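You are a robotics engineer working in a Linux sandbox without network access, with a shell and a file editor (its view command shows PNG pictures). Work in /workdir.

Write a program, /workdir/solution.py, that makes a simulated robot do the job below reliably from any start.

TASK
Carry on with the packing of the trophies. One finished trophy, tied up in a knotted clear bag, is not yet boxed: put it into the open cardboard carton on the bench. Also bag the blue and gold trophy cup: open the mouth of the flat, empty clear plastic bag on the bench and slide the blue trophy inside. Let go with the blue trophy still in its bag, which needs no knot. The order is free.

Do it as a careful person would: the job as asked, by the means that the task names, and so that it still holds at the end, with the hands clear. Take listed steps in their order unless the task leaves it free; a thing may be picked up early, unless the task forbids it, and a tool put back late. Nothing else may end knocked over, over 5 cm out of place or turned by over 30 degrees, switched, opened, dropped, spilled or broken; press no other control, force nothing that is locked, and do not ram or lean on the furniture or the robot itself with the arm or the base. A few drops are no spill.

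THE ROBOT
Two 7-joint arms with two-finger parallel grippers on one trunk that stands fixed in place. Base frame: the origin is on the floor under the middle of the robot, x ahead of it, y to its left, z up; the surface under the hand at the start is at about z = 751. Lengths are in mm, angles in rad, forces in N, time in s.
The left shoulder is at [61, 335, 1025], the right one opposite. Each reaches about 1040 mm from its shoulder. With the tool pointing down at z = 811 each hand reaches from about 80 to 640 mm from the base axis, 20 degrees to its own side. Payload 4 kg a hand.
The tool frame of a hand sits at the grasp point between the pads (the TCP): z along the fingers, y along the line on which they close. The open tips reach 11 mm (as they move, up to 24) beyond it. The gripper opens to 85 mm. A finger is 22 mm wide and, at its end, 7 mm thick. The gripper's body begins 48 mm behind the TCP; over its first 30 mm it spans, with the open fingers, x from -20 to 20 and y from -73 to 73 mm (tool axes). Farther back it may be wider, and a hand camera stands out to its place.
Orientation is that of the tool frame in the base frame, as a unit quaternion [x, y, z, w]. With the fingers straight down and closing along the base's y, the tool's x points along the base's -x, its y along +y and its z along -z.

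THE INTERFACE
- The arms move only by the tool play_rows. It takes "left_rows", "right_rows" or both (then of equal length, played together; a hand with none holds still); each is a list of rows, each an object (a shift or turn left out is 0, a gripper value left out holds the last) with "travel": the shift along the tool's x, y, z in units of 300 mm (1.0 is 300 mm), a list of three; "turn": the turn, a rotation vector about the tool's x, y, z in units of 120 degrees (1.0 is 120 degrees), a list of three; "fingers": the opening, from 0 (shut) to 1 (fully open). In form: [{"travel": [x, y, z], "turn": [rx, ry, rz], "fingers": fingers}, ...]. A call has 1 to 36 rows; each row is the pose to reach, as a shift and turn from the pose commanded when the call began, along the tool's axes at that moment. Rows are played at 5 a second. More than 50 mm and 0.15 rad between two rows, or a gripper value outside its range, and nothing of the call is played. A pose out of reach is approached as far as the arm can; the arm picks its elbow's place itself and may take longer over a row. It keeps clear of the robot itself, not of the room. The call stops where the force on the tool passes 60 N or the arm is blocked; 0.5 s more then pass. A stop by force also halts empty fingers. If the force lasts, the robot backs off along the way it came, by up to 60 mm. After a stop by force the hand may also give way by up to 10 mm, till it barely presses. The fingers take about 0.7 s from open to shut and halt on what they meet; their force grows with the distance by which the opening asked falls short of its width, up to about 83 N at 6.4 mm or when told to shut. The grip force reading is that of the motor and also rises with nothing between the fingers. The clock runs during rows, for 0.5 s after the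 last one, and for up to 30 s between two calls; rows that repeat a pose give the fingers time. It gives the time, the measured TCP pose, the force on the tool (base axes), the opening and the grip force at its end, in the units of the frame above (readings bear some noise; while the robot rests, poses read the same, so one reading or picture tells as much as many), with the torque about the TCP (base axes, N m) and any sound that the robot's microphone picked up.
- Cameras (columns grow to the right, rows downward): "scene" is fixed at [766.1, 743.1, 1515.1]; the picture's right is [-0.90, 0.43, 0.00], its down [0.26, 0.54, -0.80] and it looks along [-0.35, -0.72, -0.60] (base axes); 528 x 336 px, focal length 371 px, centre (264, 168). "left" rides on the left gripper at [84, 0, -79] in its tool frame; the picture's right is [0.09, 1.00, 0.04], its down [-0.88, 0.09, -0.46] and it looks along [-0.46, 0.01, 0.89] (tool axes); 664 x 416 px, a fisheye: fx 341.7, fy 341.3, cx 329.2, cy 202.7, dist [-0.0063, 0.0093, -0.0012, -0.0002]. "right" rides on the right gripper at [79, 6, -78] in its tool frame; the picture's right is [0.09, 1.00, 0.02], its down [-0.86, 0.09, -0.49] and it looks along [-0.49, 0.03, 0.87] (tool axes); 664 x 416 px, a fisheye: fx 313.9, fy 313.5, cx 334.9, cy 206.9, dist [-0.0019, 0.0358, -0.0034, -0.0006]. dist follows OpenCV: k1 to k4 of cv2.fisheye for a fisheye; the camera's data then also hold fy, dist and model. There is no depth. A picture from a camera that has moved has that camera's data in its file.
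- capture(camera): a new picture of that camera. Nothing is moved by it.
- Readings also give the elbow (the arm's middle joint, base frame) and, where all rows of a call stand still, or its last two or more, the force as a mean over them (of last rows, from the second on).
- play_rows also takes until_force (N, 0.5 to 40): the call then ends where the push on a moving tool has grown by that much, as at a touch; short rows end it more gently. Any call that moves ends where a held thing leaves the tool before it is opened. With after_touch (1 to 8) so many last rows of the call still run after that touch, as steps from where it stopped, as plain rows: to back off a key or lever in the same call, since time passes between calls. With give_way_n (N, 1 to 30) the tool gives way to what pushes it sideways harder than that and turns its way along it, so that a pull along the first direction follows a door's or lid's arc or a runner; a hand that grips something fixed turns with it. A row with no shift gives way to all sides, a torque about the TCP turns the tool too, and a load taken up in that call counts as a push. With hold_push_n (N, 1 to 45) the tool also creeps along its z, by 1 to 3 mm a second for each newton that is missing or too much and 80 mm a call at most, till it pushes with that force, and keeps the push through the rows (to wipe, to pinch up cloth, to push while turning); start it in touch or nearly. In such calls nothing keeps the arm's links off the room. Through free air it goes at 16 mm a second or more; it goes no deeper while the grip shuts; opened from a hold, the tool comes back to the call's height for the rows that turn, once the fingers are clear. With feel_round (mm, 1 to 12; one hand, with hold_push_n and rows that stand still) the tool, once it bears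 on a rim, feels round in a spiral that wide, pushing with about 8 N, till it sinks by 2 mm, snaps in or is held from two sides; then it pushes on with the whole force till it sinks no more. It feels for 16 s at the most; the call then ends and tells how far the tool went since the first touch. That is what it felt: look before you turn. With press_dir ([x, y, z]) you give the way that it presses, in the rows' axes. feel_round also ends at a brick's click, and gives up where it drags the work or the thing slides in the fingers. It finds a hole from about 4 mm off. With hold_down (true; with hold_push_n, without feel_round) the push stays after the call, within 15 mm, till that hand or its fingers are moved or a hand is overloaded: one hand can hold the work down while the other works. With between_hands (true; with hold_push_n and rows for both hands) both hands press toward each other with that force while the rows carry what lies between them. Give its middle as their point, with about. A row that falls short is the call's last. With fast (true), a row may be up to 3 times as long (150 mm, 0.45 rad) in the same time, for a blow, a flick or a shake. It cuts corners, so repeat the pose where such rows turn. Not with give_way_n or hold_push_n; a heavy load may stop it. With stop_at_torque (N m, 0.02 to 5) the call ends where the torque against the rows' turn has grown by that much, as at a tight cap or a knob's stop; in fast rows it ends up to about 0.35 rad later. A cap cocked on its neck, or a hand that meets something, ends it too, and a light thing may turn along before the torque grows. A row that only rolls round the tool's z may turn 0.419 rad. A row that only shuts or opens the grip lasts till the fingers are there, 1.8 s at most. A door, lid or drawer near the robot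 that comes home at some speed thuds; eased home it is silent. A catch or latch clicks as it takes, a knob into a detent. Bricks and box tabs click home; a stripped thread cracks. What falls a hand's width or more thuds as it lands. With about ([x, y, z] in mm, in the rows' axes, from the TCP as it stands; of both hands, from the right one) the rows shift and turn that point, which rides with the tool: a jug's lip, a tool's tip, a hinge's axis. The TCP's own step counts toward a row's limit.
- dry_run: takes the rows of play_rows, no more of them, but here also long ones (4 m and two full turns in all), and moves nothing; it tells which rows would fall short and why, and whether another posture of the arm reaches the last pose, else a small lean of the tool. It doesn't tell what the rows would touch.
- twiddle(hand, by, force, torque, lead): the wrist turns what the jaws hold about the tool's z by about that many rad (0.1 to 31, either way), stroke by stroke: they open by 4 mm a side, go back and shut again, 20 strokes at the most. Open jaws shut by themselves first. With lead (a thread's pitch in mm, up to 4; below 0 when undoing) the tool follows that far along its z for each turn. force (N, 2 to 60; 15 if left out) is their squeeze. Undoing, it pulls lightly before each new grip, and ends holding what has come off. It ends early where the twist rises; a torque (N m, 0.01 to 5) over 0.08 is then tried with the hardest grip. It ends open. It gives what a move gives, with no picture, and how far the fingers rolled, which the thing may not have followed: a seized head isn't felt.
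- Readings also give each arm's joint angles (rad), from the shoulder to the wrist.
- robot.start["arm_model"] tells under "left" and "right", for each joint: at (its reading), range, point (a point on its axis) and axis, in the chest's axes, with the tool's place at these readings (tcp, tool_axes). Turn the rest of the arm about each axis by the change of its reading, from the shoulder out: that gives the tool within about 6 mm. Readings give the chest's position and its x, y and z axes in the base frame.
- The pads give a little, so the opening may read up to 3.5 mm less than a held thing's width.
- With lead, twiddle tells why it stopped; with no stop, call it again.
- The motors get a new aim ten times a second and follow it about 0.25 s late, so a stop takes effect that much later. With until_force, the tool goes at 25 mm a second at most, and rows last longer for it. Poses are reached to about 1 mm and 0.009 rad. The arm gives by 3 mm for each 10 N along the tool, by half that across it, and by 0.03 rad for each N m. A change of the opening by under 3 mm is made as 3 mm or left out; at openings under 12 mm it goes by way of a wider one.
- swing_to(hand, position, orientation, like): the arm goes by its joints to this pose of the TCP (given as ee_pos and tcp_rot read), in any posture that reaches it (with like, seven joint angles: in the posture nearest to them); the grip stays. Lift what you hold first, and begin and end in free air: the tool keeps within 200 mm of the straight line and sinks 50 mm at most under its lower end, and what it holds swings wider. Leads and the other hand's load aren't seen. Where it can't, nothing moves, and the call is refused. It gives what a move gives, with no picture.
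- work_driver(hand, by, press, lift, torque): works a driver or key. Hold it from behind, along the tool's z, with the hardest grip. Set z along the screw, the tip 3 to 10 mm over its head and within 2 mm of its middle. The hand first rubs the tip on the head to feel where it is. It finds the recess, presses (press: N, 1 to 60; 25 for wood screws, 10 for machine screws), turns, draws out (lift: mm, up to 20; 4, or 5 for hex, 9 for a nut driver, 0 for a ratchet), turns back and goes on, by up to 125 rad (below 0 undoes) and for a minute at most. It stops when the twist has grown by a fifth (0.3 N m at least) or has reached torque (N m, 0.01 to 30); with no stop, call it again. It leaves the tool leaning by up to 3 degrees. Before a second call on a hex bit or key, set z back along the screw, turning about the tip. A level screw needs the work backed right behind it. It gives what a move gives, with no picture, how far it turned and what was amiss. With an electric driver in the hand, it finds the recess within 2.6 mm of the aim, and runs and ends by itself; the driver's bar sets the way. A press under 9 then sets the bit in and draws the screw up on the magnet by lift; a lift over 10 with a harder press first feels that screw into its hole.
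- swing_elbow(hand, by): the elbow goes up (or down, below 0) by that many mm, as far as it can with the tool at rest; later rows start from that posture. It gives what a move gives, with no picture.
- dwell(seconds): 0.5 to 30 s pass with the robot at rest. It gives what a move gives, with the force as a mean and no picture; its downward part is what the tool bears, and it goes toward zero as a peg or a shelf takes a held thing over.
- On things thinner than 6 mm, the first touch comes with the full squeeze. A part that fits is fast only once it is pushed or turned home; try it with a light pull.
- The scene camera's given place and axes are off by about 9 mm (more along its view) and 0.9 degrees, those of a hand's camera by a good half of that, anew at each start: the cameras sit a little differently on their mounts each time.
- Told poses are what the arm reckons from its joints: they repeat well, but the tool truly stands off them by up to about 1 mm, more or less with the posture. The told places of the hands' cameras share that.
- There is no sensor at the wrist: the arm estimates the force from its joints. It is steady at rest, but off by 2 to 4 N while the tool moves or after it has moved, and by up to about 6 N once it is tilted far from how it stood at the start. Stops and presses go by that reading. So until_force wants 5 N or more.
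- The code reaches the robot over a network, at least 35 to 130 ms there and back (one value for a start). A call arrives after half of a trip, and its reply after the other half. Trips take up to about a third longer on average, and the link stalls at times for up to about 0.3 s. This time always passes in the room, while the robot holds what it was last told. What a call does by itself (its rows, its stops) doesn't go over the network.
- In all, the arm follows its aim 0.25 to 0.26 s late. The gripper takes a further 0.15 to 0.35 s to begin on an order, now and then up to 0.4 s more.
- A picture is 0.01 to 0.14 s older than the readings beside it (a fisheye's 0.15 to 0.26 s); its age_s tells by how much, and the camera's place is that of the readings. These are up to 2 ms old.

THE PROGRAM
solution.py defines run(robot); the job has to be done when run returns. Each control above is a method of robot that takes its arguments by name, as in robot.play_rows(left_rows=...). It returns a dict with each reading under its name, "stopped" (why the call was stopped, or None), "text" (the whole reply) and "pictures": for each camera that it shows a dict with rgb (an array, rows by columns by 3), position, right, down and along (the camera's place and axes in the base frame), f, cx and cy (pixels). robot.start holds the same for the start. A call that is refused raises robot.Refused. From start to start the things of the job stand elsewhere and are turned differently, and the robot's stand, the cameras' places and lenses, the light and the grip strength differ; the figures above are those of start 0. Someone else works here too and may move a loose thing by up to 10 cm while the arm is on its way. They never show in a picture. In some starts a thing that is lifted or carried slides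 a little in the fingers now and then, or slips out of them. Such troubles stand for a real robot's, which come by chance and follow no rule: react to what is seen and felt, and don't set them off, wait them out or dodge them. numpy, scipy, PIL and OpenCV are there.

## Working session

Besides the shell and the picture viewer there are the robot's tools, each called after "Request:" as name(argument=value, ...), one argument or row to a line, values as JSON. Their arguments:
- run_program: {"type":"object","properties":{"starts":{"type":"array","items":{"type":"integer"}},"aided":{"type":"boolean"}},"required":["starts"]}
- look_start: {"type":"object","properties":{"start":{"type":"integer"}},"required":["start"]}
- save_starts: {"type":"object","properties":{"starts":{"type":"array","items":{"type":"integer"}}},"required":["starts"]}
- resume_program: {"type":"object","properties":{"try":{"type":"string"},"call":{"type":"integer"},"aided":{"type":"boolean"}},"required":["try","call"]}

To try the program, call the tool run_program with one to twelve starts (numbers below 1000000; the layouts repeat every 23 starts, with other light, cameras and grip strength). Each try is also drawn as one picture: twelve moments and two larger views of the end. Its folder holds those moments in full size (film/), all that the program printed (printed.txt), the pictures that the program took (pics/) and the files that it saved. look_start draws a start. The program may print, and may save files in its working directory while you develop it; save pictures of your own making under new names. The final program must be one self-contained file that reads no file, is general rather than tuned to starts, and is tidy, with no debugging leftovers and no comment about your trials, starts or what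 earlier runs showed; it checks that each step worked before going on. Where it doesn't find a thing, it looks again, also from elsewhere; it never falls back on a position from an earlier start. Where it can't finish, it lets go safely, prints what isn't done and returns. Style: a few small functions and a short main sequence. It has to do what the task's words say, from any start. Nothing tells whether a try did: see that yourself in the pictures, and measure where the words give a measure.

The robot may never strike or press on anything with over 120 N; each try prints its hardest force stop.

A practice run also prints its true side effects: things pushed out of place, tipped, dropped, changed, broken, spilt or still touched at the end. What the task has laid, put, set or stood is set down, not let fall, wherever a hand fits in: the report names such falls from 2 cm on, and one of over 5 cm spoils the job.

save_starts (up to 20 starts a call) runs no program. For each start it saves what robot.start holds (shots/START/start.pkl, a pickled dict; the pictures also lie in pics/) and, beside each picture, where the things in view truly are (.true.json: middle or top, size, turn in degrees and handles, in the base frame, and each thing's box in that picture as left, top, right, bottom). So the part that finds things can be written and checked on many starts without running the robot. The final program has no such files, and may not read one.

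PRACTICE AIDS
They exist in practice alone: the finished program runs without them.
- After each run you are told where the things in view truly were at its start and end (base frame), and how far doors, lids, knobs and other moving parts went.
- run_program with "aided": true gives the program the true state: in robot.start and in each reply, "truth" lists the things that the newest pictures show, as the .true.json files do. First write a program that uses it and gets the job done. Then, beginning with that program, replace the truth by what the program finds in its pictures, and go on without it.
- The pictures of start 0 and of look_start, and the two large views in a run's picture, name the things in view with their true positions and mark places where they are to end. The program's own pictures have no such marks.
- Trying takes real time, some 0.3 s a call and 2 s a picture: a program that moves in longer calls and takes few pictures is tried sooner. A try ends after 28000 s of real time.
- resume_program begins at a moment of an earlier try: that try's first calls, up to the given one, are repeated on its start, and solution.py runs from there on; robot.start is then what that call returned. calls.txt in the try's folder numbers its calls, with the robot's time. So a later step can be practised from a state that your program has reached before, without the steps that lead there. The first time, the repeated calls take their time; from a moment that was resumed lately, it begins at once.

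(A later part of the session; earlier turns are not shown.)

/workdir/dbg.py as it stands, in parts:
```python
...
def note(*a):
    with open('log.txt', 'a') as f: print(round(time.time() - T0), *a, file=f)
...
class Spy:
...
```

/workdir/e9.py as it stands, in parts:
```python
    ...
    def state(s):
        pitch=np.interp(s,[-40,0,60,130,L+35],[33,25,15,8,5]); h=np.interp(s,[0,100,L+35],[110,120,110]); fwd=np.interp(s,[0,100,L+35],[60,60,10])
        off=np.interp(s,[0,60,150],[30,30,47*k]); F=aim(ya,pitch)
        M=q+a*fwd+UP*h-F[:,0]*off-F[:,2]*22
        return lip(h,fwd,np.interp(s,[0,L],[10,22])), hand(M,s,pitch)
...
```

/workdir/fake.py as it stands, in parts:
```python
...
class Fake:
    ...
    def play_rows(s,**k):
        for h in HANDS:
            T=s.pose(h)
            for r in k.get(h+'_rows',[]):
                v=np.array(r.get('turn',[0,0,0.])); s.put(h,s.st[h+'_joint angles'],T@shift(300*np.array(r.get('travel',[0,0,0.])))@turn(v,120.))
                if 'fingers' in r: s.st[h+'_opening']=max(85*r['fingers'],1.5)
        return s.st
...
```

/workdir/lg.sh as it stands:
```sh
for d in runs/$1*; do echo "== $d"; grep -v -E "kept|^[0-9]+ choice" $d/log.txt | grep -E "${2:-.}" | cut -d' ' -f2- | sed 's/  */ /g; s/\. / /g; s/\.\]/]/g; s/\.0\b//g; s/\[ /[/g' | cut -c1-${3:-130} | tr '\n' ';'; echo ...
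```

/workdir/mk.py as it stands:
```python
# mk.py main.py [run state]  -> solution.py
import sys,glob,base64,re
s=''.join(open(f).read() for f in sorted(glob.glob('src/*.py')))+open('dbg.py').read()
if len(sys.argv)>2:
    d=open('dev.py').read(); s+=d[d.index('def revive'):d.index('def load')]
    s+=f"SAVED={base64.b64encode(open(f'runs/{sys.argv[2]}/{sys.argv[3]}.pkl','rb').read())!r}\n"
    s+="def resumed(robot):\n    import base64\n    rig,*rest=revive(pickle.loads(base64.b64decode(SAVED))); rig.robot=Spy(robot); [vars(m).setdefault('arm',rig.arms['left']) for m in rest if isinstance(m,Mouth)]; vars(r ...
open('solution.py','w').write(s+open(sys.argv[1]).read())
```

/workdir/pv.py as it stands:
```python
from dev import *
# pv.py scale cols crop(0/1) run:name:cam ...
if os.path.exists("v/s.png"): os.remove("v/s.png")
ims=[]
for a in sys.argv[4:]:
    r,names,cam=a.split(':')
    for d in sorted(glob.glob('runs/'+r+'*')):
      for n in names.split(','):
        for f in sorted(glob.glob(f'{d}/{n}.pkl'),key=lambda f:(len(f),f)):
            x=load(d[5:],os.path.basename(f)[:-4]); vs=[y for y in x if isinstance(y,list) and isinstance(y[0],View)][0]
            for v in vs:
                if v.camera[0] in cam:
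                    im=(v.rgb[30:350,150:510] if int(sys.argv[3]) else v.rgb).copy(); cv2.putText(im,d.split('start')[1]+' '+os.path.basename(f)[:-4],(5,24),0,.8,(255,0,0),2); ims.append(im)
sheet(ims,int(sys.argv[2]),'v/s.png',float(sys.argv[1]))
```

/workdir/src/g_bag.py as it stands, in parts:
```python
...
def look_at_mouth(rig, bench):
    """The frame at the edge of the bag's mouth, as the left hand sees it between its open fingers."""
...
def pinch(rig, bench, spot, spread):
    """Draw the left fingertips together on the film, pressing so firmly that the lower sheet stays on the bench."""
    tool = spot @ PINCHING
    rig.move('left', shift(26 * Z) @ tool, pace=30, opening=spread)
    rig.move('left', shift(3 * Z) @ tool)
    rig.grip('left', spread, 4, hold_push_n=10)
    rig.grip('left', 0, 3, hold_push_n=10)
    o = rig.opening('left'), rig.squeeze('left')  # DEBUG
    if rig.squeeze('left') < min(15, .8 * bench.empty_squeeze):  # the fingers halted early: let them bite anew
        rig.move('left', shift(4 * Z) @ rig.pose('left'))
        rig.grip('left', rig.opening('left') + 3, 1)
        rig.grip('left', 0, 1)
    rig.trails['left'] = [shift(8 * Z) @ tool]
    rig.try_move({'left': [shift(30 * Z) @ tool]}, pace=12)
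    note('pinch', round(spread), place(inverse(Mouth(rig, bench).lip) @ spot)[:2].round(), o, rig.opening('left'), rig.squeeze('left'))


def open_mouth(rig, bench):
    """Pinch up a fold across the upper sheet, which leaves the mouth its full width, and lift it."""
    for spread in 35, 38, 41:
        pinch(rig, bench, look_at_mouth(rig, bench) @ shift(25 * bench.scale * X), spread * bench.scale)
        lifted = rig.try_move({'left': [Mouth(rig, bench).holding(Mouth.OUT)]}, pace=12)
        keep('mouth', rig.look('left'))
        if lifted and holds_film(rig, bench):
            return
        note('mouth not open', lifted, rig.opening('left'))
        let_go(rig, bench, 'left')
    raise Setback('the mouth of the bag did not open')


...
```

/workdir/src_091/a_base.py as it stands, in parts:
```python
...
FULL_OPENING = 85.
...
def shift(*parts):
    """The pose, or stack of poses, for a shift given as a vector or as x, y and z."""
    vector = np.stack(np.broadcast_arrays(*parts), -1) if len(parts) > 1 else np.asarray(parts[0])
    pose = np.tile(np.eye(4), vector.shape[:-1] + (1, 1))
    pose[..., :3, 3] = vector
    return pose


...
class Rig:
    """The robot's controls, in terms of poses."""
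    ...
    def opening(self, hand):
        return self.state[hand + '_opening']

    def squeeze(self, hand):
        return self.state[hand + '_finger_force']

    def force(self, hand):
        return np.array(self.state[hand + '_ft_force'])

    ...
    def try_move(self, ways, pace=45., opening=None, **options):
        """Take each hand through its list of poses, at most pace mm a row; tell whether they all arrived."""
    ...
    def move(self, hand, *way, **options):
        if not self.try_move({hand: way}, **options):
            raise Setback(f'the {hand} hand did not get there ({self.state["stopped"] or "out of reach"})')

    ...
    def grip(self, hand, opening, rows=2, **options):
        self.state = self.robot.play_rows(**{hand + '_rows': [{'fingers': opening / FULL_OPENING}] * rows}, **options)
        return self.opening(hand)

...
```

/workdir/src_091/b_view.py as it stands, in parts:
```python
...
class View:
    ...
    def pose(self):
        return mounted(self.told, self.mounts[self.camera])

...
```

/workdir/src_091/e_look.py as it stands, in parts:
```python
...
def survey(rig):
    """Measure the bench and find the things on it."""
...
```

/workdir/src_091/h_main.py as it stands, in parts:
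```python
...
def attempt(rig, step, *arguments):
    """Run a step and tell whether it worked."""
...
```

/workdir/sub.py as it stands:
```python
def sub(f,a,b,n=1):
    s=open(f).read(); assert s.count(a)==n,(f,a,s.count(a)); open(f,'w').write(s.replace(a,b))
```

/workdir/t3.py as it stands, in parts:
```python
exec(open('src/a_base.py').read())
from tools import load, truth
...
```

Request:
resume_program(
  try="091_start25",
  call=109,
  aided=true,
)

```text
start 25: the program ran to its end; ended at 251 s after 3 calls; force stops 0; side effects: stock cup lies mostly off the cloth; picture: runs/100_start25/film.png
truly, at the start (base frame, mm): knotted trophy pack middle [374.0, 357.0, 882.0], turned 19.0 degrees; packing carton middle [749.0, -303.0, 936.0], turned -8.0 degrees; trophy cup middle [407.0, -204.0, 892.0], turned 72.0 degrees; clear plastic bag middle [714.0, 97.0, 858.0]; packing carton left flap middle [543.0, -273.0, 1082.0], turned to 125.1 degrees (shut 0.0, open 125.0); packing carton rear flap middle [773.0, -140.0, 1101.0], turned to 96.0 degrees (shut 0.0, open 110.0)
truly, at the end (base frame, mm): knotted trophy pack middle [745.0, -312.0, 890.0], turned -98.0 degrees; packing carton middle [749.0, -303.0, 936.0], turned -8.0 degrees; trophy cup middle [407.0, -204.0, 892.0], turned 72.0 degrees; clear plastic bag middle [701.0, 80.0, 862.0]; trophy cup middle [597.0, 412.0, 892.0], turned -79.0 degrees; packing carton left flap middle [543.0, -273.0, 1082.0], turned to 125.2 degrees (shut 0.0, open 125.0); bagged trophy middle [757.0, -220.0, 889.0]; trophy cup middle [761.0, -213.0, 899.0], turned -28.0 degrees; packing carton rear flap middle [773.0, -140.0, 1101.0], turned to 96.0 degrees (shut 0.0, open 110.0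); trophy cup middle [888.0, 297.0, 901.0], turned -160.0 degrees; packing carton near flap middle [717.0, -519.0, 1073.0], turned to 140.3 degrees (shut 0.0, open 140.0)
truly, parts that move: packing carton left flap turns from 0 (shut) to 125 (open) degrees: 125.1 at the start, 125.1 to 125.2 on the way, 125.2 at the end; packing carton rear flap turns from 0 (shut) to 110 (open) degrees: 96 at the start, 96 to 96 on the way, 96 at the end; packing carton near flap turns from 0 (shut) to 140 (open) degrees: 140.1 at the start, 140.1 to 140.3 on the way, 140.3 at the end; packing carton right flap turns from 0 (shut) to 110 (open) degrees: 104 at the start, 104 to 104.1 on the way, 104.1 at the end
```

Request:
resume_program(
  try="089_start130",
  call=71,
  aided=true,
)

```text
start 130: the program ran to its end; ended at 179 s after 3 calls; force stops 0; side effects: stock cup lies mostly off the cloth; picture: runs/101_start130/film.png
truly, at the start (base frame, mm): knotted trophy pack middle [388.0, 283.0, 873.0], turned 16.0 degrees; packing carton middle [817.0, -635.0, 927.0], turned 9.0 degrees; trophy cup middle [365.0, -287.0, 883.0], turned 66.0 degrees; clear plastic bag middle [702.0, -18.0, 849.0]
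truly, at the end (base frame, mm): knotted trophy pack middle [820.0, -645.0, 885.0], turned -81.0 degrees; packing carton middle [817.0, -635.0, 927.0], turned 9.0 degrees; trophy cup middle [365.0, -287.0, 883.0], turned 66.0 degrees; clear plastic bag middle [687.0, -23.0, 852.0]; trophy cup middle [620.0, 309.0, 883.0], turned -85.0 degrees; packing carton left flap middle [611.0, -668.0, 1074.0], turned to 125.1 degrees (shut 0.0, open 125.0); trophy cup middle [898.0, 166.0, 892.0], turned 156.0 degrees
truly, parts that move: packing carton left flap turns from 0 (shut) to 125 (open) degrees: 125 at the start, 125 to 125.1 on the way, 125.1 at the end; packing carton rear flap turns from 0 (shut) to 110 (open) degrees: 96 at the start, 96 to 96 on the way, 96 at the end; packing carton near flap turns from 0 (shut) to 140 (open) degrees: 140 at the start, 140 to 140.1 on the way, 140.1 at the end; packing carton right flap turns from 0 (shut) to 110 (open) degrees: 104 at the start, 104 to 104 on the way, 104 at the end; stapler arm turns from 0 (shut) to 9 (open) degrees: -0 at the start, -0 to -0 on the way, -0 at the end
```

Request:
resume_program(
  try="080_start106",
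  call=99,
  aided=true,
)

```text
start 106: the program ran to its end; ended at 204 s after 3 calls; force stops 0; side effects: bag is still touched; stock cup lies mostly off the cloth; picture: runs/102_start106/film.png
truly, at the start (base frame, mm): knotted trophy pack middle [333.0, 361.0, 881.0], turned 18.0 degrees; packing carton middle [903.0, -524.0, 934.0], turned -78.0 degrees; trophy cup middle [362.0, -211.0, 890.0], turned 92.0 degrees; clear plastic bag middle [664.0, 95.0, 857.0]
truly, at the end (base frame, mm): knotted trophy pack middle [330.0, 386.0, 881.0], turned 18.0 degrees; packing carton middle [903.0, -524.0, 934.0], turned -78.0 degrees; trophy cup middle [362.0, -211.0, 890.0], turned 92.0 degrees; clear plastic bag middle [645.0, 101.0, 862.0]; trophy cup middle [543.0, 408.0, 890.0], turned -78.0 degrees; trophy cup middle [835.0, 300.0, 899.0], turned 163.0 degrees; packing carton near flap middle [690.0, -570.0, 1071.0], turned to 140.3 degrees (shut 0.0, open 140.0)
truly, parts that move: packing carton near flap turns from 0 (shut) to 140 (open) degrees: 140.3 at the start, 140.3 to 140.3 on the way, 140.3 at the end; packing carton left flap turns from 0 (shut) to 125 (open) degrees: 125.1 at the start, 125.1 to 125.1 on the way, 125.1 at the end
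```

```bash
cd /workdir && cat runs/10[012]*/log.txt
```

```text
347 start 246.1 39.1 0.5 8.0 880.2
361 near 248.7 2.5 0.0 9.2 881.4
365 shut 249.9 0.0 49.5 10.2 881.2
369 up 251.1 0.0 49.0 1.2 907.0
237 start 171.1 39.5 0.8 9.8 870.9
257 near 176.6 2.8 0.1 10.9 872.2
262 shut 177.8 0.0 55.1 9.2 872.3
269 up 179.0 0.0 54.9 0.3 895.0
211 start 195.7 39.7 1.0 11.3 878.1
248 near 201.2 3.6 0.3 9.6 879.9
255 shut 202.6 0.8 81.5 9.9 879.8
259 up 203.8 0.8 81.9 -0.8 903.2
```

```bash
cd /workdir && cat > p3.py <<'E'

def run(robot):
    rig=Rig.__new__(Rig); rig.robot=Spy(robot); rig.trails={}; rig.state=robot.start
    def rec(t): note(t,rig.state['time'],rig.opening('left'),rig.squeeze('left'),rig.force('left')[2],rig.pose('left')[2,3].round(1))
    rec('start')
    rig.state=robot.play_rows(left_rows=[dict(fingers=o/85,travel=[x/300,0,0]) for o,x in ((6,.6),(6,0),(0,.6),(0,0))]); rec('shut')
    rig.try_move({'left':[shift(30*Z)@rig.pose('left')]},pace=12); rec('up')
E
python mk.py p3.py
```

```text
(no output)
```

Request:
resume_program(
  try="091_start25",
  call=109,
  aided=true,
)

```text
start 25: the program ran to its end; ended at 251 s after 2 calls; force stops 0; side effects: bag is still touched; stock cup lies mostly off the cloth; picture: runs/103_start25/film.png
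truly, at the start (base frame, mm): knotted trophy pack middle [374.0, 357.0, 882.0], turned 19.0 degrees; packing carton middle [749.0, -303.0, 936.0], turned -8.0 degrees; trophy cup middle [407.0, -204.0, 892.0], turned 72.0 degrees; clear plastic bag middle [714.0, 97.0, 858.0]; packing carton left flap middle [543.0, -273.0, 1082.0], turned to 125.1 degrees (shut 0.0, open 125.0); packing carton rear flap middle [773.0, -140.0, 1101.0], turned to 96.0 degrees (shut 0.0, open 110.0)
truly, at the end (base frame, mm): knotted trophy pack middle [745.0, -312.0, 890.0], turned -98.0 degrees; packing carton middle [749.0, -303.0, 936.0], turned -8.0 degrees; trophy cup middle [407.0, -204.0, 892.0], turned 72.0 degrees; clear plastic bag middle [699.0, 78.0, 864.0]; trophy cup middle [597.0, 412.0, 892.0], turned -79.0 degrees; packing carton left flap middle [543.0, -273.0, 1082.0], turned to 125.2 degrees (shut 0.0, open 125.0); bagged trophy middle [757.0, -220.0, 889.0]; trophy cup middle [761.0, -213.0, 899.0], turned -28.0 degrees; packing carton rear flap middle [773.0, -140.0, 1101.0], turned to 96.0 degrees (shut 0.0, open 110.0); trophy cup middle [888.0, 297.0, 901.0], turned -160.0 degrees; packing carton near flap middle [717.0, -519.0, 1073.0], turned to 140.3 degrees (shut 0.0, open 140.0)
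truly, parts that move: packing carton left flap turns from 0 (shut) to 125 (open) degrees: 125.1 at the start, 125.1 to 125.2 on the way, 125.2 at the end; packing carton rear flap turns from 0 (shut) to 110 (open) degrees: 96 at the start, 96 to 96 on the way, 96 at the end; packing carton near flap turns from 0 (shut) to 140 (open) degrees: 140.3 at the start, 140.3 to 140.3 on the way, 140.3 at the end
```

Request:
resume_program(
  try="089_start130",
  call=71,
  aided=true,
)

```text
start 130: the program ran to its end; ended at 175 s after 2 calls; force stops 0; side effects: stock cup lies mostly off the cloth; picture: runs/104_start130/film.png
truly, at the start (base frame, mm): knotted trophy pack middle [388.0, 283.0, 873.0], turned 16.0 degrees; packing carton middle [817.0, -635.0, 927.0], turned 9.0 degrees; trophy cup middle [365.0, -287.0, 883.0], turned 66.0 degrees; clear plastic bag middle [702.0, -18.0, 849.0]
truly, at the end (base frame, mm): knotted trophy pack middle [820.0, -645.0, 885.0], turned -81.0 degrees; packing carton middle [817.0, -635.0, 927.0], turned 9.0 degrees; trophy cup middle [365.0, -287.0, 883.0], turned 66.0 degrees; clear plastic bag middle [687.0, -21.0, 853.0]; trophy cup middle [620.0, 309.0, 883.0], turned -85.0 degrees; packing carton left flap middle [611.0, -668.0, 1074.0], turned to 125.1 degrees (shut 0.0, open 125.0); trophy cup middle [898.0, 166.0, 892.0], turned 156.0 degrees
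truly, parts that move: packing carton left flap turns from 0 (shut) to 125 (open) degrees: 125.1 at the start, 125.1 to 125.1 on the way, 125.1 at the end
```

```bash
cd /workdir && cat runs/10[34]*/log.txt
```

```text
4 start 246.1 39.1 0.5 8.0 880.2
28 shut 249.4 0.4 60.6 10.9 881.3
36 up 250.6 0.4 61.3 2.1 907.4
4 start 171.1 39.5 0.8 9.8 870.9
15 shut 174.0 0.0 55.0 10.7 872.0
22 up 175.2 0.0 55.7 -1.2 894.4
```

```bash
cd /workdir && python - <<'E'
from sub import sub
sub('p3.py',"[dict(fingers=o/85,travel=[x/300,0,0]) for o,x in ((6,.6),(6,0),(0,.6),(0,0))]","[dict(fingers=o/85) for o in (3.2,0)]")
E
python mk.py p3.py
```

```text
(no output)
```

Request:
resume_program(
  try="091_start25",
  call=109,
  aided=true,
)

```text
start 25: the program ran to its end; ended at 254 s after 2 calls; force stops 0; side effects: bag is still touched; stock cup lies mostly off the cloth; picture: runs/105_start25/film.png
truly, at the start (base frame, mm): knotted trophy pack middle [374.0, 357.0, 882.0], turned 19.0 degrees; packing carton middle [749.0, -303.0, 936.0], turned -8.0 degrees; trophy cup middle [407.0, -204.0, 892.0], turned 72.0 degrees; clear plastic bag middle [714.0, 97.0, 858.0]; packing carton left flap middle [543.0, -273.0, 1082.0], turned to 125.1 degrees (shut 0.0, open 125.0); packing carton rear flap middle [773.0, -140.0, 1101.0], turned to 96.0 degrees (shut 0.0, open 110.0)
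truly, at the end (base frame, mm): knotted trophy pack middle [745.0, -312.0, 890.0], turned -98.0 degrees; packing carton middle [749.0, -303.0, 936.0], turned -8.0 degrees; trophy cup middle [407.0, -204.0, 892.0], turned 72.0 degrees; clear plastic bag middle [699.0, 77.0, 863.0]; trophy cup middle [597.0, 412.0, 892.0], turned -79.0 degrees; packing carton left flap middle [543.0, -273.0, 1082.0], turned to 125.2 degrees (shut 0.0, open 125.0); bagged trophy middle [757.0, -220.0, 889.0]; trophy cup middle [761.0, -213.0, 899.0], turned -28.0 degrees; packing carton rear flap middle [773.0, -140.0, 1101.0], turned to 96.0 degrees (shut 0.0, open 110.0); trophy cup middle [888.0, 297.0, 901.0], turned -160.0 degrees; packing carton near flap middle [717.0, -519.0, 1073.0], turned to 140.3 degrees (shut 0.0, open 140.0)
truly, parts that move: packing carton left flap turns from 0 (shut) to 125 (open) degrees: 125.1 at the start, 125.1 to 125.2 on the way, 125.2 at the end; packing carton rear flap turns from 0 (shut) to 110 (open) degrees: 96 at the start, 96 to 96 on the way, 96 at the end; packing carton near flap turns from 0 (shut) to 140 (open) degrees: 140.3 at the start, 140.3 to 140.3 on the way, 140.3 at the end
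```

Request:
resume_program(
  try="080_start106",
  call=99,
  aided=true,
)

```text
start 106: the program ran to its end; ended at 204 s after 2 calls; force stops 0; side effects: stock cup lies mostly off the cloth; picture: runs/106_start106/film.png
truly, at the start (base frame, mm): knotted trophy pack middle [333.0, 361.0, 881.0], turned 18.0 degrees; packing carton middle [903.0, -524.0, 934.0], turned -78.0 degrees; trophy cup middle [362.0, -211.0, 890.0], turned 92.0 degrees; clear plastic bag middle [664.0, 95.0, 857.0]
truly, at the end (base frame, mm): knotted trophy pack middle [330.0, 386.0, 881.0], turned 18.0 degrees; packing carton middle [903.0, -524.0, 934.0], turned -78.0 degrees; trophy cup middle [362.0, -211.0, 890.0], turned 92.0 degrees; clear plastic bag middle [643.0, 102.0, 859.0]; trophy cup middle [543.0, 408.0, 890.0], turned -78.0 degrees; trophy cup middle [835.0, 300.0, 899.0], turned 163.0 degrees; packing carton near flap middle [690.0, -570.0, 1071.0], turned to 140.3 degrees (shut 0.0, open 140.0)
truly, parts that move: packing carton near flap turns from 0 (shut) to 140 (open) degrees: 140.3 at the start, 140.3 to 140.3 on the way, 140.3 at the end
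```

```bash
cd /workdir && cat runs/10[56]*/log.txt
```

```text
4 start 246.1 39.1 0.5 8.0 880.2
80 shut 253.2 1.1 4.1 9.4 881.4
86 up 254.4 1.1 4.3 1.9 907.1
4 start 195.7 39.7 1.0 11.3 878.1
43 shut 202.8 1.7 0.6 10.6 879.8
48 STOP call 1 play_rows row 3 (left hand): the held thing left the tool; the commanded p [-0.5, 0.6, -1.6] [-0.6, 0.3, -0.9]
48 up 203.9 1.3 0.0 -1.6 902.4
```

```bash
cd /workdir && for d in runs/0[456]*; do if [ -f $d/log.txt ]; then grep -m1 -H ' pinch' $d/log.txt | sed 's/runs\///; s/\/log.txt:[0-9]* pinch//; s/_start/_/' | sed -E 's/([0-9]\.[0-9])[0-9]+/\1/g' | cut -c1-50; fi; done | head -42 | tr '\n' ';'
```

```text
055_24 26 1.2 0.0 17;055_35 26 1.2 1.2 17;056_24 26 0 [ -3. -36.] 0.0 0.0;056_31 26 12 [ -2. -36.] 0.0 0.0;056_35 26 0 [  1. -26.] 0.0 0.0;058_24 32 [24. 12.] 1.5 0.0;058_31 32 [25. 11.] 0.0 0.0;058_35 32 [19. -3.] 1.2 1.2;061_24 32.2 [23. -6.] 1.5 1.2;061_26 31.7 [22. -6.] 0.8 0.8;061_28 31.2 [22. -5.] 0.4 0.4;061_31 32.3 [24. -4.] 0.0 0.0;061_33 32.4 [24. -4.] 1.1 1.1;061_40 28.2 [21. -4.] 1.6 1.2;066_24 40 [24. -5.] 0.0 0.0 43.0;066_27 38 [23. -4.] 4.8 1.6 6.9;066_29 39 [24. -6.] 5.2 1.6 57.8;066_30 40 [25. -6.] 6.7 1.6 24.9;066_32 35 [22. -3.] 1.5 1.5 12.3;066_33 40 [25. -5.] 0.0 0.0 21.2;068_24 firm 8.5 27.4 27.5;068_27 38 [23. -5.] 1.6 1.6 20.5;068_29 firm 8.1 27.5 27.5;068_30 40 [25. -6.] 1.6 1.3 5.2;068_33 firm 6.8 27.9 27.9;068_34 firm 5.3 28.7 28.8;068_36 35 [22. -4.] 1.4 1.4 49.7;068_37 firm 4.8 28.9 28.9;068_38 39 [25. -6.] 0.7 0.7 46.4;068_39 38 [26. -3.] 1.3 1.3 10.1;
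```

```bash
cd /workdir && python - <<'E'
from sub import sub
f='src/g_bag.py'
s=open(f).read()
a=s[s.index("    rig.grip('left', 0, 3, hold_push_n=10)"):s.index("    rig.trails['left'] = [shift(8 * Z) @ tool]")]
sub(f,a,"""    rig.grip('left', [6, 0], 1)  # from a narrow gap the fingers bite with their full force
    o = rig.opening('left'), rig.squeeze('left')  # DEBUG
""")
sub(f,"""    for spread in 35, 38, 41:
        pinch(rig, bench, look_at_mouth(rig, bench) @ shift(25 * bench.scale * X), spread * bench.scale)""","""    for spread in 41, 38, 41:
        pinch(rig, bench, look_at_mouth(rig, bench) @ shift((spread / 2 + 7) * bench.scale * X), spread * bench.scale)""")
sub('src/a_base.py',"""        self.state = self.robot.play_rows(**{hand + '_rows': [{'fingers': opening / FULL_OPENING}] * rows}, **options)
""","""        fingers = [{'fingers': float(each) / FULL_OPENING} for each in np.repeat(opening, rows)]
        self.state = self.robot.play_rows(**{hand + '_rows': fingers}, **options)
""")
E
cat > p4.py <<'E'

def run(robot):
    rig,bench=resumed(robot); attempt(rig,bag_trophy,bench)
E
python mk.py p4.py 089_start130 state1
```

```text
(no output)
```

Request:
resume_program(
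  try="089_start130",
  call=66,
  aided=true,
)

```text
start 130: the program ran to its end; ended at 294 s after 59 calls; force stops 0; side effects: none; picture: runs/107_start130/film.png
truly, at the start (base frame, mm): knotted trophy pack middle [388.0, 283.0, 873.0], turned 16.0 degrees; packing carton middle [817.0, -635.0, 927.0], turned 9.0 degrees; trophy cup middle [365.0, -287.0, 883.0], turned 66.0 degrees; clear plastic bag middle [702.0, -18.0, 849.0]
truly, at the end (base frame, mm): packing carton middle [817.0, -635.0, 927.0], turned 9.0 degrees; trophy cup middle [711.0, -19.0, 883.0], turned -16.0 degrees; clear plastic bag middle [697.0, -28.0, 881.0]; trophy cup middle [620.0, 309.0, 883.0], turned -85.0 degrees; trophy cup middle [898.0, 166.0, 892.0], turned 156.0 degrees
truly, parts that move: packing carton left flap turns from 0 (shut) to 125 (open) degrees: 125 at the start, 125 to 125.1 on the way, 125.1 at the end; packing carton rear flap turns from 0 (shut) to 110 (open) degrees: 96 at the start, 96 to 96 on the way, 96 at the end; packing carton near flap turns from 0 (shut) to 140 (open) degrees: 140 at the start, 140 to 140.1 on the way, 140.1 at the end; packing carton right flap turns from 0 (shut) to 110 (open) degrees: 104 at the start, 104 to 104 on the way, 104 at the end; stapler arm turns from 0 (shut) to 9 (open) degrees: -0 at the start, -0 to -0 on the way, -0 at the end
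```

```bash
cd /workdir && grep "pinch\|bare\|SET\|False" runs/107*/log.txt; cat e25.py
```

```text
273 pinch 46 [29. -4.] (1.2, 5.3) 1.2 4.2
600 bare 0.001
657 end bare 0.004

def run(robot):
    rig = Rig(robot); bench = survey(rig)
    attempt(rig, bag_trophy, bench)
```

```bash
cd /workdir && python - <<'E'
from sub import sub
f='src/g_bag.py'
sub(f,"""    rig.grip('left', [6, 0], 1)  # from a narrow gap the fingers bite with their full force
    o = rig.opening('left'), rig.squeeze('left')  # DEBUG
""","""    rig.grip('left', 8, 1)
    o = rig.opening('left'), rig.squeeze('left')  # DEBUG
    rig.move('left', shift(2.5 * Z) @ rig.pose('left'), opening=0)  # fingers that drag on the bench halt without biting
    rig.grip('left', 0, 1)
""")
E
cp src_091/a_base.py src/; cat > p5.py <<'E'

def run(robot):
    rig=Rig(robot); T=robot.start['truth']; g=lambda n:[t for t in T if t['name']==n]
    bench = survey(rig)
    attempt(rig, bag_trophy, bench)
E
python mk.py e25.py
```

```text
(no output)
```

Request:
run_program(
  starts=[130,106,25,24,33,42,127,99],
  aided=true,
)

```text
start 130: the program ran to its end; ended at 226 s after 107 calls; force stops 1, the hardest at 60 N; side effects: bag was pushed out of place; picture: runs/108_start130/film.png
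truly, at the start (base frame, mm): knotted trophy pack middle [388.0, 283.0, 873.0], turned 16.0 degrees; packing carton middle [817.0, -635.0, 927.0], turned 9.0 degrees; trophy cup middle [365.0, -287.0, 883.0], turned 66.0 degrees; clear plastic bag middle [702.0, -18.0, 849.0]
truly, at the end (base frame, mm): knotted trophy pack middle [388.0, 283.0, 873.0], turned 16.0 degrees; packing carton middle [817.0, -635.0, 927.0], turned 9.0 degrees; trophy cup middle [497.0, -22.0, 885.0], turned 21.0 degrees; clear plastic bag middle [570.0, -32.0, 888.0]; trophy cup middle [620.0, 309.0, 883.0], turned -85.0 degrees; trophy cup middle [898.0, 166.0, 892.0], turned 156.0 degrees
truly, parts that move: packing carton left flap turns from 0 (shut) to 125 (open) degrees: 125 at the start, 125 to 125 on the way, 125 at the end; packing carton rear flap turns from 0 (shut) to 110 (open) degrees: 96 at the start, 96 to 96 on the way, 96 at the end; packing carton near flap turns from 0 (shut) to 140 (open) degrees: 140 at the start, 140 to 140 on the way, 140 at the end

start 106: the program ran to its end; ended at 165 s after 80 calls; force stops 0; side effects: none; picture: runs/108_start106/film.png
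truly, at the start (base frame, mm): knotted trophy pack middle [333.0, 361.0, 881.0], turned 18.0 degrees; packing carton middle [903.0, -524.0, 934.0], turned -78.0 degrees; trophy cup middle [362.0, -211.0, 890.0], turned 92.0 degrees; clear plastic bag middle [664.0, 95.0, 857.0]
truly, at the end (base frame, mm): knotted trophy pack middle [333.0, 361.0, 881.0], turned 18.0 degrees; packing carton middle [903.0, -524.0, 934.0], turned -78.0 degrees; trophy cup middle [658.0, 88.0, 891.0], turned 8.0 degrees; clear plastic bag middle [652.0, 89.0, 886.0]; trophy cup middle [543.0, 408.0, 890.0], turned -78.0 degrees; trophy cup middle [835.0, 300.0, 899.0], turned 163.0 degrees
truly, parts that move: packing carton near flap turns from 0 (shut) to 140 (open) degrees: 140.3 at the start, 140.3 to 140.3 on the way, 140.3 at the end; packing carton right flap turns from 0 (shut) to 110 (open) degrees: 104 at the start, 104 to 104 on the way, 104 at the end; packing carton left flap turns from 0 (shut) to 125 (open) degrees: 125.1 at the start, 125.1 to 125.1 on the way, 125.1 at the end

start 25: the program ran to its end; ended at 167 s after 81 calls; force stops 0; side effects: none; picture: runs/108_start25/film.png
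truly, at the start (base frame, mm): knotted trophy pack middle [374.0, 357.0, 882.0], turned 19.0 degrees; packing carton middle [749.0, -303.0, 936.0], turned -8.0 degrees; trophy cup middle [407.0, -204.0, 892.0], turned 72.0 degrees; clear plastic bag middle [714.0, 97.0, 858.0]; packing carton left flap middle [543.0, -273.0, 1082.0], turned to 125.1 degrees (shut 0.0, open 125.0); packing carton rear flap middle [773.0, -140.0, 1101.0], turned to 96.0 degrees (shut 0.0, open 110.0)
truly, at the end (base frame, mm): knotted trophy pack middle [374.0, 357.0, 882.0], turned 19.0 degrees; packing carton middle [749.0, -303.0, 936.0], turned -8.0 degrees; trophy cup middle [724.0, 96.0, 892.0], turned -7.0 degrees; clear plastic bag middle [705.0, 86.0, 889.0]; packing carton rear flap middle [773.0, -140.0, 1101.0], turned to 96.0 degrees (shut 0.0, open 110.0); packing carton left flap middle [543.0, -273.0, 1082.0], turned to 125.1 degrees (shut 0.0, open 125.0); trophy cup middle [597.0, 412.0, 892.0], turned -79.0 degrees; bagged trophy middle [757.0, -231.0, 897.0]; trophy cup middle [888.0, 297.0, 901.0], turned -160.0 degrees
truly, parts that move: packing carton left flap turns from 0 (shut) to 125 (open) degrees: 125.1 at the start, 125.1 to 125.1 on the way, 125.1 at the end; packing carton rear flap turns from 0 (shut) to 110 (open) degrees: 96 at the start, 96 to 96 on the way, 96 at the end; packing carton near flap turns from 0 (shut) to 140 (open) degrees: 140.1 at the start, 140.1 to 140.1 on the way, 140.1 at the end

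start 24: the program ran to its end; ended at 172 s after 81 calls; force stops 0; side effects: none; picture: runs/108_start24/film.png
truly, at the start (base frame, mm): knotted trophy pack middle [386.0, 374.0, 891.0], turned 9.0 degrees; packing carton middle [770.0, -505.0, 945.0], turned -13.0 degrees; trophy cup middle [406.0, -204.0, 901.0], turned 90.0 degrees; clear plastic bag middle [725.0, 93.0, 867.0]; packing carton left flap middle [566.0, -457.0, 1093.0], turned to 125.1 degrees (shut 0.0, open 125.0)
truly, at the end (base frame, mm): knotted trophy pack middle [386.0, 374.0, 891.0], turned 9.0 degrees; packing carton middle [770.0, -505.0, 945.0], turned -13.0 degrees; trophy cup middle [732.0, 89.0, 901.0], turned -11.0 degrees; clear plastic bag middle [709.0, 69.0, 899.0]; trophy cup middle [614.0, 414.0, 901.0], turned -99.0 degrees; trophy cup middle [906.0, 293.0, 910.0], turned 161.0 degrees
truly, parts that move: packing carton left flap turns from 0 (shut) to 125 (open) degrees: 125.1 at the start, 125.1 to 125.1 on the way, 125.1 at the end; packing carton rear flap turns from 0 (shut) to 110 (open) degrees: 96 at the start, 96 to 96 on the way, 96 at the end; packing carton near flap turns from 0 (shut) to 140 (open) degrees: 140.3 at the start, 140.3 to 140.3 on the way, 140.3 at the end

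start 33: the program ran to its end; ended at 172 s after 81 calls; force stops 0; side effects: none; picture: runs/108_start33/film.png
truly, at the start (base frame, mm): knotted trophy pack middle [391.0, 399.0, 892.0], turned 19.0 degrees; packing carton middle [850.0, -436.0, 946.0], turned 43.0 degrees; trophy cup middle [427.0, -174.0, 902.0], turned 92.0 degrees; clear plastic bag middle [732.0, 134.0, 868.0]; packing carton rear flap middle [737.0, -314.0, 1112.0], turned to 96.0 degrees (shut 0.0, open 110.0)
truly, at the end (base frame, mm): knotted trophy pack middle [391.0, 399.0, 892.0], turned 19.0 degrees; packing carton middle [850.0, -436.0, 946.0], turned 43.0 degrees; trophy cup middle [726.0, 137.0, 902.0], turned -7.0 degrees; clear plastic bag middle [717.0, 135.0, 898.0]; trophy cup middle [609.0, 451.0, 902.0], turned -97.0 degrees; trophy cup middle [905.0, 341.0, 911.0], turned 163.0 degrees
truly, parts that move: packing carton rear flap turns from 0 (shut) to 110 (open) degrees: 96 at the start, 96 to 96 on the way, 96 at the end; packing carton left flap turns from 0 (shut) to 125 (open) degrees: 125.1 at the start, 125.1 to 125.1 on the way, 125.1 at the end

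start 42: the program ran to its end; ended at 165 s after 79 calls; force stops 0; side effects: none; picture: runs/108_start42/film.png
truly, at the start (base frame, mm): knotted trophy pack middle [324.0, 377.0, 876.0], turned 16.0 degrees; packing carton middle [703.0, -475.0, 930.0], turned 115.0 degrees; trophy cup middle [377.0, -211.0, 886.0], turned 89.0 degrees; clear plastic bag middle [657.0, 82.0, 852.0]; packing carton right flap middle [626.0, -309.0, 1089.0], turned to 104.0 degrees (shut 0.0, open 110.0); packing carton rear flap middle [552.0, -545.0, 1096.0], turned to 96.0 degrees (shut 0.0, open 110.0)
truly, at the end (base frame, mm): knotted trophy pack middle [324.0, 377.0, 876.0], turned 16.0 degrees; packing carton middle [703.0, -475.0, 930.0], turned 115.0 degrees; trophy cup middle [668.0, 77.0, 886.0], turned -14.0 degrees; clear plastic bag middle [646.0, 63.0, 883.0]; trophy cup middle [549.0, 405.0, 886.0], turned -100.0 degrees; packing carton right flap middle [626.0, -309.0, 1089.0], turned to 104.0 degrees (shut 0.0, open 110.0); trophy cup middle [840.0, 279.0, 895.0], turned -162.0 degrees
truly, parts that move: packing carton right flap turns from 0 (shut) to 110 (open) degrees: 104 at the start, 104 to 104 on the way, 104 at the end; packing carton rear flap turns from 0 (shut) to 110 (open) degrees: 96 at the start, 96 to 96 on the way, 96 at the end; packing carton left flap turns from 0 (shut) to 125 (open) degrees: 125.1 at the start, 125.1 to 125.1 on the way, 125.1 at the end

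start 127: the program ran to its end; ended at 175 s after 84 calls; force stops 0; side effects: none; picture: runs/108_start127/film.png
truly, at the start (base frame, mm): knotted trophy pack middle [323.0, 335.0, 764.0], turned 17.0 degrees; packing carton middle [789.0, -457.0, 810.0], turned 5.0 degrees; trophy cup middle [395.0, -156.0, 772.0], turned 97.0 degrees; clear plastic bag middle [638.0, 126.0, 743.0]; packing carton left flap middle [609.0, -472.0, 937.0], turned to 125.1 degrees (shut 0.0, open 125.0); trophy cup middle [515.0, 390.0, 772.0], turned -74.0 degrees; packing carton rear flap middle [778.0, -314.0, 953.0], turned to 96.0 degrees (shut 0.0, open 110.0)
truly, at the end (base frame, mm): knotted trophy pack middle [323.0, 335.0, 764.0], turned 17.0 degrees; packing carton middle [789.0, -457.0, 810.0], turned 5.0 degrees; trophy cup middle [647.0, 127.0, 773.0], turned 28.0 degrees; clear plastic bag middle [638.0, 126.0, 769.0]; trophy cup middle [515.0, 390.0, 772.0], turned -74.0 degrees; trophy cup middle [774.0, 312.0, 780.0], turned -155.0 degrees; weighing tray middle [901.0, 109.0, 760.0], turned 6.0 degrees; shallow crate middle [765.0, 427.0, 791.0], turned 6.0 degrees; trophy cup middle [768.0, 427.0, 779.0], turned -3.0 degrees; trophy lid middle [889.0, 324.0, 784.0], turned -155.0 degrees
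truly, parts that move: packing carton left flap turns from 0 (shut) to 125 (open) degrees: 125.1 at the start, 125.1 to 125.1 on the way, 125.1 at the end; packing carton rear flap turns from 0 (shut) to 110 (open) degrees: 96 at the start, 96 to 96 on the way, 96 at the end; packing carton near flap turns from 0 (shut) to 140 (open) degrees: 140.2 at the start, 140.2 to 140.2 on the way, 140.2 at the end

start 99: the program ran to its end; ended at 231 s after 99 calls; force stops 0; side effects: bag was pushed out of place; picture: runs/108_start99/film.png
truly, at the start (base frame, mm): knotted trophy pack middle [311.0, 292.0, 880.0], turned 17.0 degrees; packing carton middle [579.0, -645.0, 934.0], turned -88.0 degrees; trophy cup middle [321.0, -282.0, 890.0], turned 69.0 degrees; clear plastic bag middle [650.0, 2.0, 856.0]; packing carton left flap middle [572.0, -436.0, 1082.0], turned to 125.1 degrees (shut 0.0, open 125.0); packing carton near flap middle [359.0, -653.0, 1073.0], turned to 140.2 degrees (shut 0.0, open 140.0)
truly, at the end (base frame, mm): knotted trophy pack middle [311.0, 292.0, 880.0], turned 17.0 degrees; packing carton middle [579.0, -645.0, 934.0], turned -88.0 degrees; trophy cup middle [627.0, 19.0, 890.0], turned -8.0 degrees; clear plastic bag middle [613.0, 6.0, 889.0]; trophy cup middle [554.0, 328.0, 890.0], turned -83.0 degrees; trophy cup middle [840.0, 195.0, 899.0], turned 158.0 degrees; packing carton left flap middle [572.0, -436.0, 1082.0], turned to 125.1 degrees (shut 0.0, open 125.0)
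truly, parts that move: packing carton left flap turns from 0 (shut) to 125 (open) degrees: 125.1 at the start, 125.1 to 125.1 on the way, 125.1 at the end; packing carton near flap turns from 0 (shut) to 140 (open) degrees: 140.2 at the start, 140.2 to 140.2 on the way, 140.2 at the end; packing carton rear flap turns from 0 (shut) to 110 (open) degrees: 96 at the start, 96 to 96 on the way, 96 at the end; packing carton right flap turns from 0 (shut) to 110 (open) degrees: 104 at the start, 104 to 104 on the way, 104 at the end
```

```bash
cd /workdir && bash lg.sh 108 'pinch\|bare\|SET\|False' 100
```

```text
== runs/108_start106

== runs/108_start127

== runs/108_start130

== runs/108_start24

== runs/108_start25

== runs/108_start33

== runs/108_start42

== runs/108_start99
```

```bash
cd /workdir && bash lg.sh 108 'pinch|bare|SET|False|in hand' 100; tail -n +12 runs/108_start130/log.txt | grep -v '^ ' | cut -c1-170 | tail -32;  grep -A30 'in hand' runs/108_start99/log.txt | cut -c1-150
```

```text
== runs/108_start106
pinch 46 [28 -4] (6.3, 1.4) 1.3 69.2;in hand [7.1 1.1 -1.5 -1.3 -1.1] 0.19 foot [[2 7 -2]];bare 0;end bare 0;
== runs/108_start127
pinch 40 [24 -4] (6.3, 1.6) 1.1 81;in hand [5.9 0.8 -1 -1.8 -0.3] 0.29 foot [[5 7 -1]];bare 0;end bare 0.004;
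== runs/108_start130
pinch 46 [31 -4] (7.2, 4.1) 1.5 48.8;in hand [8.8 0.1 1.3 0.4 -1.4] 0.22 foot [[3 -1 1]];feed 185 False (1.5, [-1, 1, -0]) (6.8, [0, 2, 2]);bare 0.252;feed 85 False (1.5, [0, 0, 0]) (36.8, [1, 0, -1]);bare 0.197;feed 235 False (1.5, [0, 1, -0]) (43.5, [2, 0, 0]);bare 0.162;end bare 0;
== runs/108_start24
pinch 46 [28 -6] (7.5, 1.7) 0.8 28.6;in hand [7.8 0.6 0.7 0.3 -1.8] 0.22 foot [[0 -1 1]];bare 0.002;end bare 0.018;
== runs/108_start25
pinch 46 [28 -4] (6.5, 1.4) 1.5 53.6;in hand [6.7 1.1 -0.7 -1.1 -0.1] 0.2 foot [[6 6 -1]];bare 0;end bare 0.012;
== runs/108_start33
pinch 47 [28 -4] (7.9, 1.6) 1.4 14.6;in hand [7.6 1.9 -3.9 0.6 -1.2] 0.22 foot [[2 -1 -4]];bare 0;end bare 0.005;
== runs/108_start42
pinch 46 [27 -6] (8, 0) 0.6 42.4;in hand [4.1 0.5 -1.8 -0.2 -1.2] 0.24 foot [[-1 2 -2]];bare 0;end bare 0.002;
== runs/108_start99
pinch 47 [29 -5] (8.4, 3.1) 0 12.5;pinch 43 [47 -4] (6.4, 0.9) 1.5 72.6;in hand [7.3 0.5 -4.5 0.8 0.4] 0.18 foot [[9 -3 -4]];bare 0;end bare 0.006;
366 held 6.8 68.1
423 in hand [ 8.8  0.1  1.3  0.4 -1.4] 0.22 foot [[ 3. -1.  1.]]
423 kept ready 1 at call 64
429 feed -65 True (1.5, [1.0, -0.0, -1.0]) (6.8, [1.0, 0.0, 1.0])
442 feed -15 True (1.5, [1.0, -0.0, -1.0]) (6.8, [2.0, -0.0, 1.0])
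465 feed 35 True (1.5, [1.0, 0.0, 0.0]) (6.8, [2.0, 1.0, 0.0])
482 feed 85 True (1.5, [1.0, 0.0, -2.0]) (6.8, [0.0, 1.0, 0.0])
501 feed 135 True (1.5, [-1.0, 0.0, -1.0]) (6.8, [1.0, 0.0, 0.0])
533 STOP call 70 play_rows row 6 (right hand): the force on the tool changed by as much as  [-0.7, 0.7, -0.3] [0.1, 1.5, 1.8]
533 feed 185 False (1.5, [-1.0, 1.0, -0.0]) (6.8, [0.0, 2.0, 2.0])
556 bare 0.252
633 STOP call 78 play_rows row 10 (right hand): the force on the tool changed by as much as [-3.2, -1.2, 2.0] [5.2, 1.2, -2.3]
649 STOP call 79 play_rows row 4 (left hand): the force on the tool passed its limit at 60  [0.2, 0.4, 0.1] [1.4, 0.1, -0.8]
649 feed 85 False (1.5, [0.0, 0.0, 0.0]) (36.8, [1.0, 0.0, -1.0])
672 bare 0.197
700 STOP call 86 play_rows row 4 (right hand): the force on the tool changed by as much as  [-3.0, -0.1, 1.6] [5.0, 0.3, -1.6]
728 feed 85 True (1.5, [-0.0, 0.0, -1.0]) (41.5, [1.0, 1.0, 0.0])
758 feed 135 True (1.5, [-0.0, 0.0, 0.0]) (42.5, [0.0, 1.0, -1.0])
781 feed 185 True (1.5, [4.0, -2.0, -2.0]) (42.8, [-2.0, 4.0, 1.0])
792 STOP call 90 play_rows row 2 (right hand): the force on the tool changed by as much as  [0.3, 0.7, -0.5] [1.6, 0.2, 0.2]
792 feed 235 False (1.5, [0.0, 1.0, -0.0]) (43.5, [2.0, 0.0, 0.0])
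809 bare 0.162
944 STOP call 98 play_rows row 13 (left hand): the force on the tool changed by as much as  [-0.4, 0.4, 1.1] [1.5, -0.4, -1.1]
1069 end bare 0.0
621 in hand [ 7.3  0.5 -4.5  0.8  0.4] 0.18 foot [[ 9. -3. -4.]]
621 kept ready 1 at call 78
627 feed -65 True (1.5, [0.0, -1.0, -2.0]) (6.4, [-0.0, -1.0, 0.0])
642 feed -15 True (1.5, [0.0, -1.0, -2.0]) (6.4, [-4.0, -2.0, -0.0])
665 feed 35 True (1.5, [0.0, -0.0, 0.0]) (6.4, [-2.0, 1.0, 0.0])
684 feed 85 True (1.5, [-0.0, -0.0, 0.0]) (6.4, [-2.0, 0.0, -0.0])
704 feed 135 True (1.5, [1.0, 0.0, -2.0]) (6.4, [-3.0, -2.0, 2.0])
728 feed 185 True (1.5, [8.0, 1.0, -11.0]) (6.4, [-12.0, -1.0, 10.0])
759 feed 235 True (1.5, [9.0, -0.0, -10.0]) (6.4, [-13.0, 1.0, 8.0])
785 bare 0.0
796 STOP call 91 play_rows row 4 (right hand): the force on the tool changed by as much as  [3.2, 0.1, -4.9] [-5.1, 0.3, 4.8]
867 end bare 0.006
```

```bash
cd /workdir && python pv.py 0.5 4 0 '108_start130:held*,feed*:l' '108_start130:feed*:r' '108_start99:held*,feed*,end*:l' '108_start99:feed*:r'
```

```text
(no output)
```

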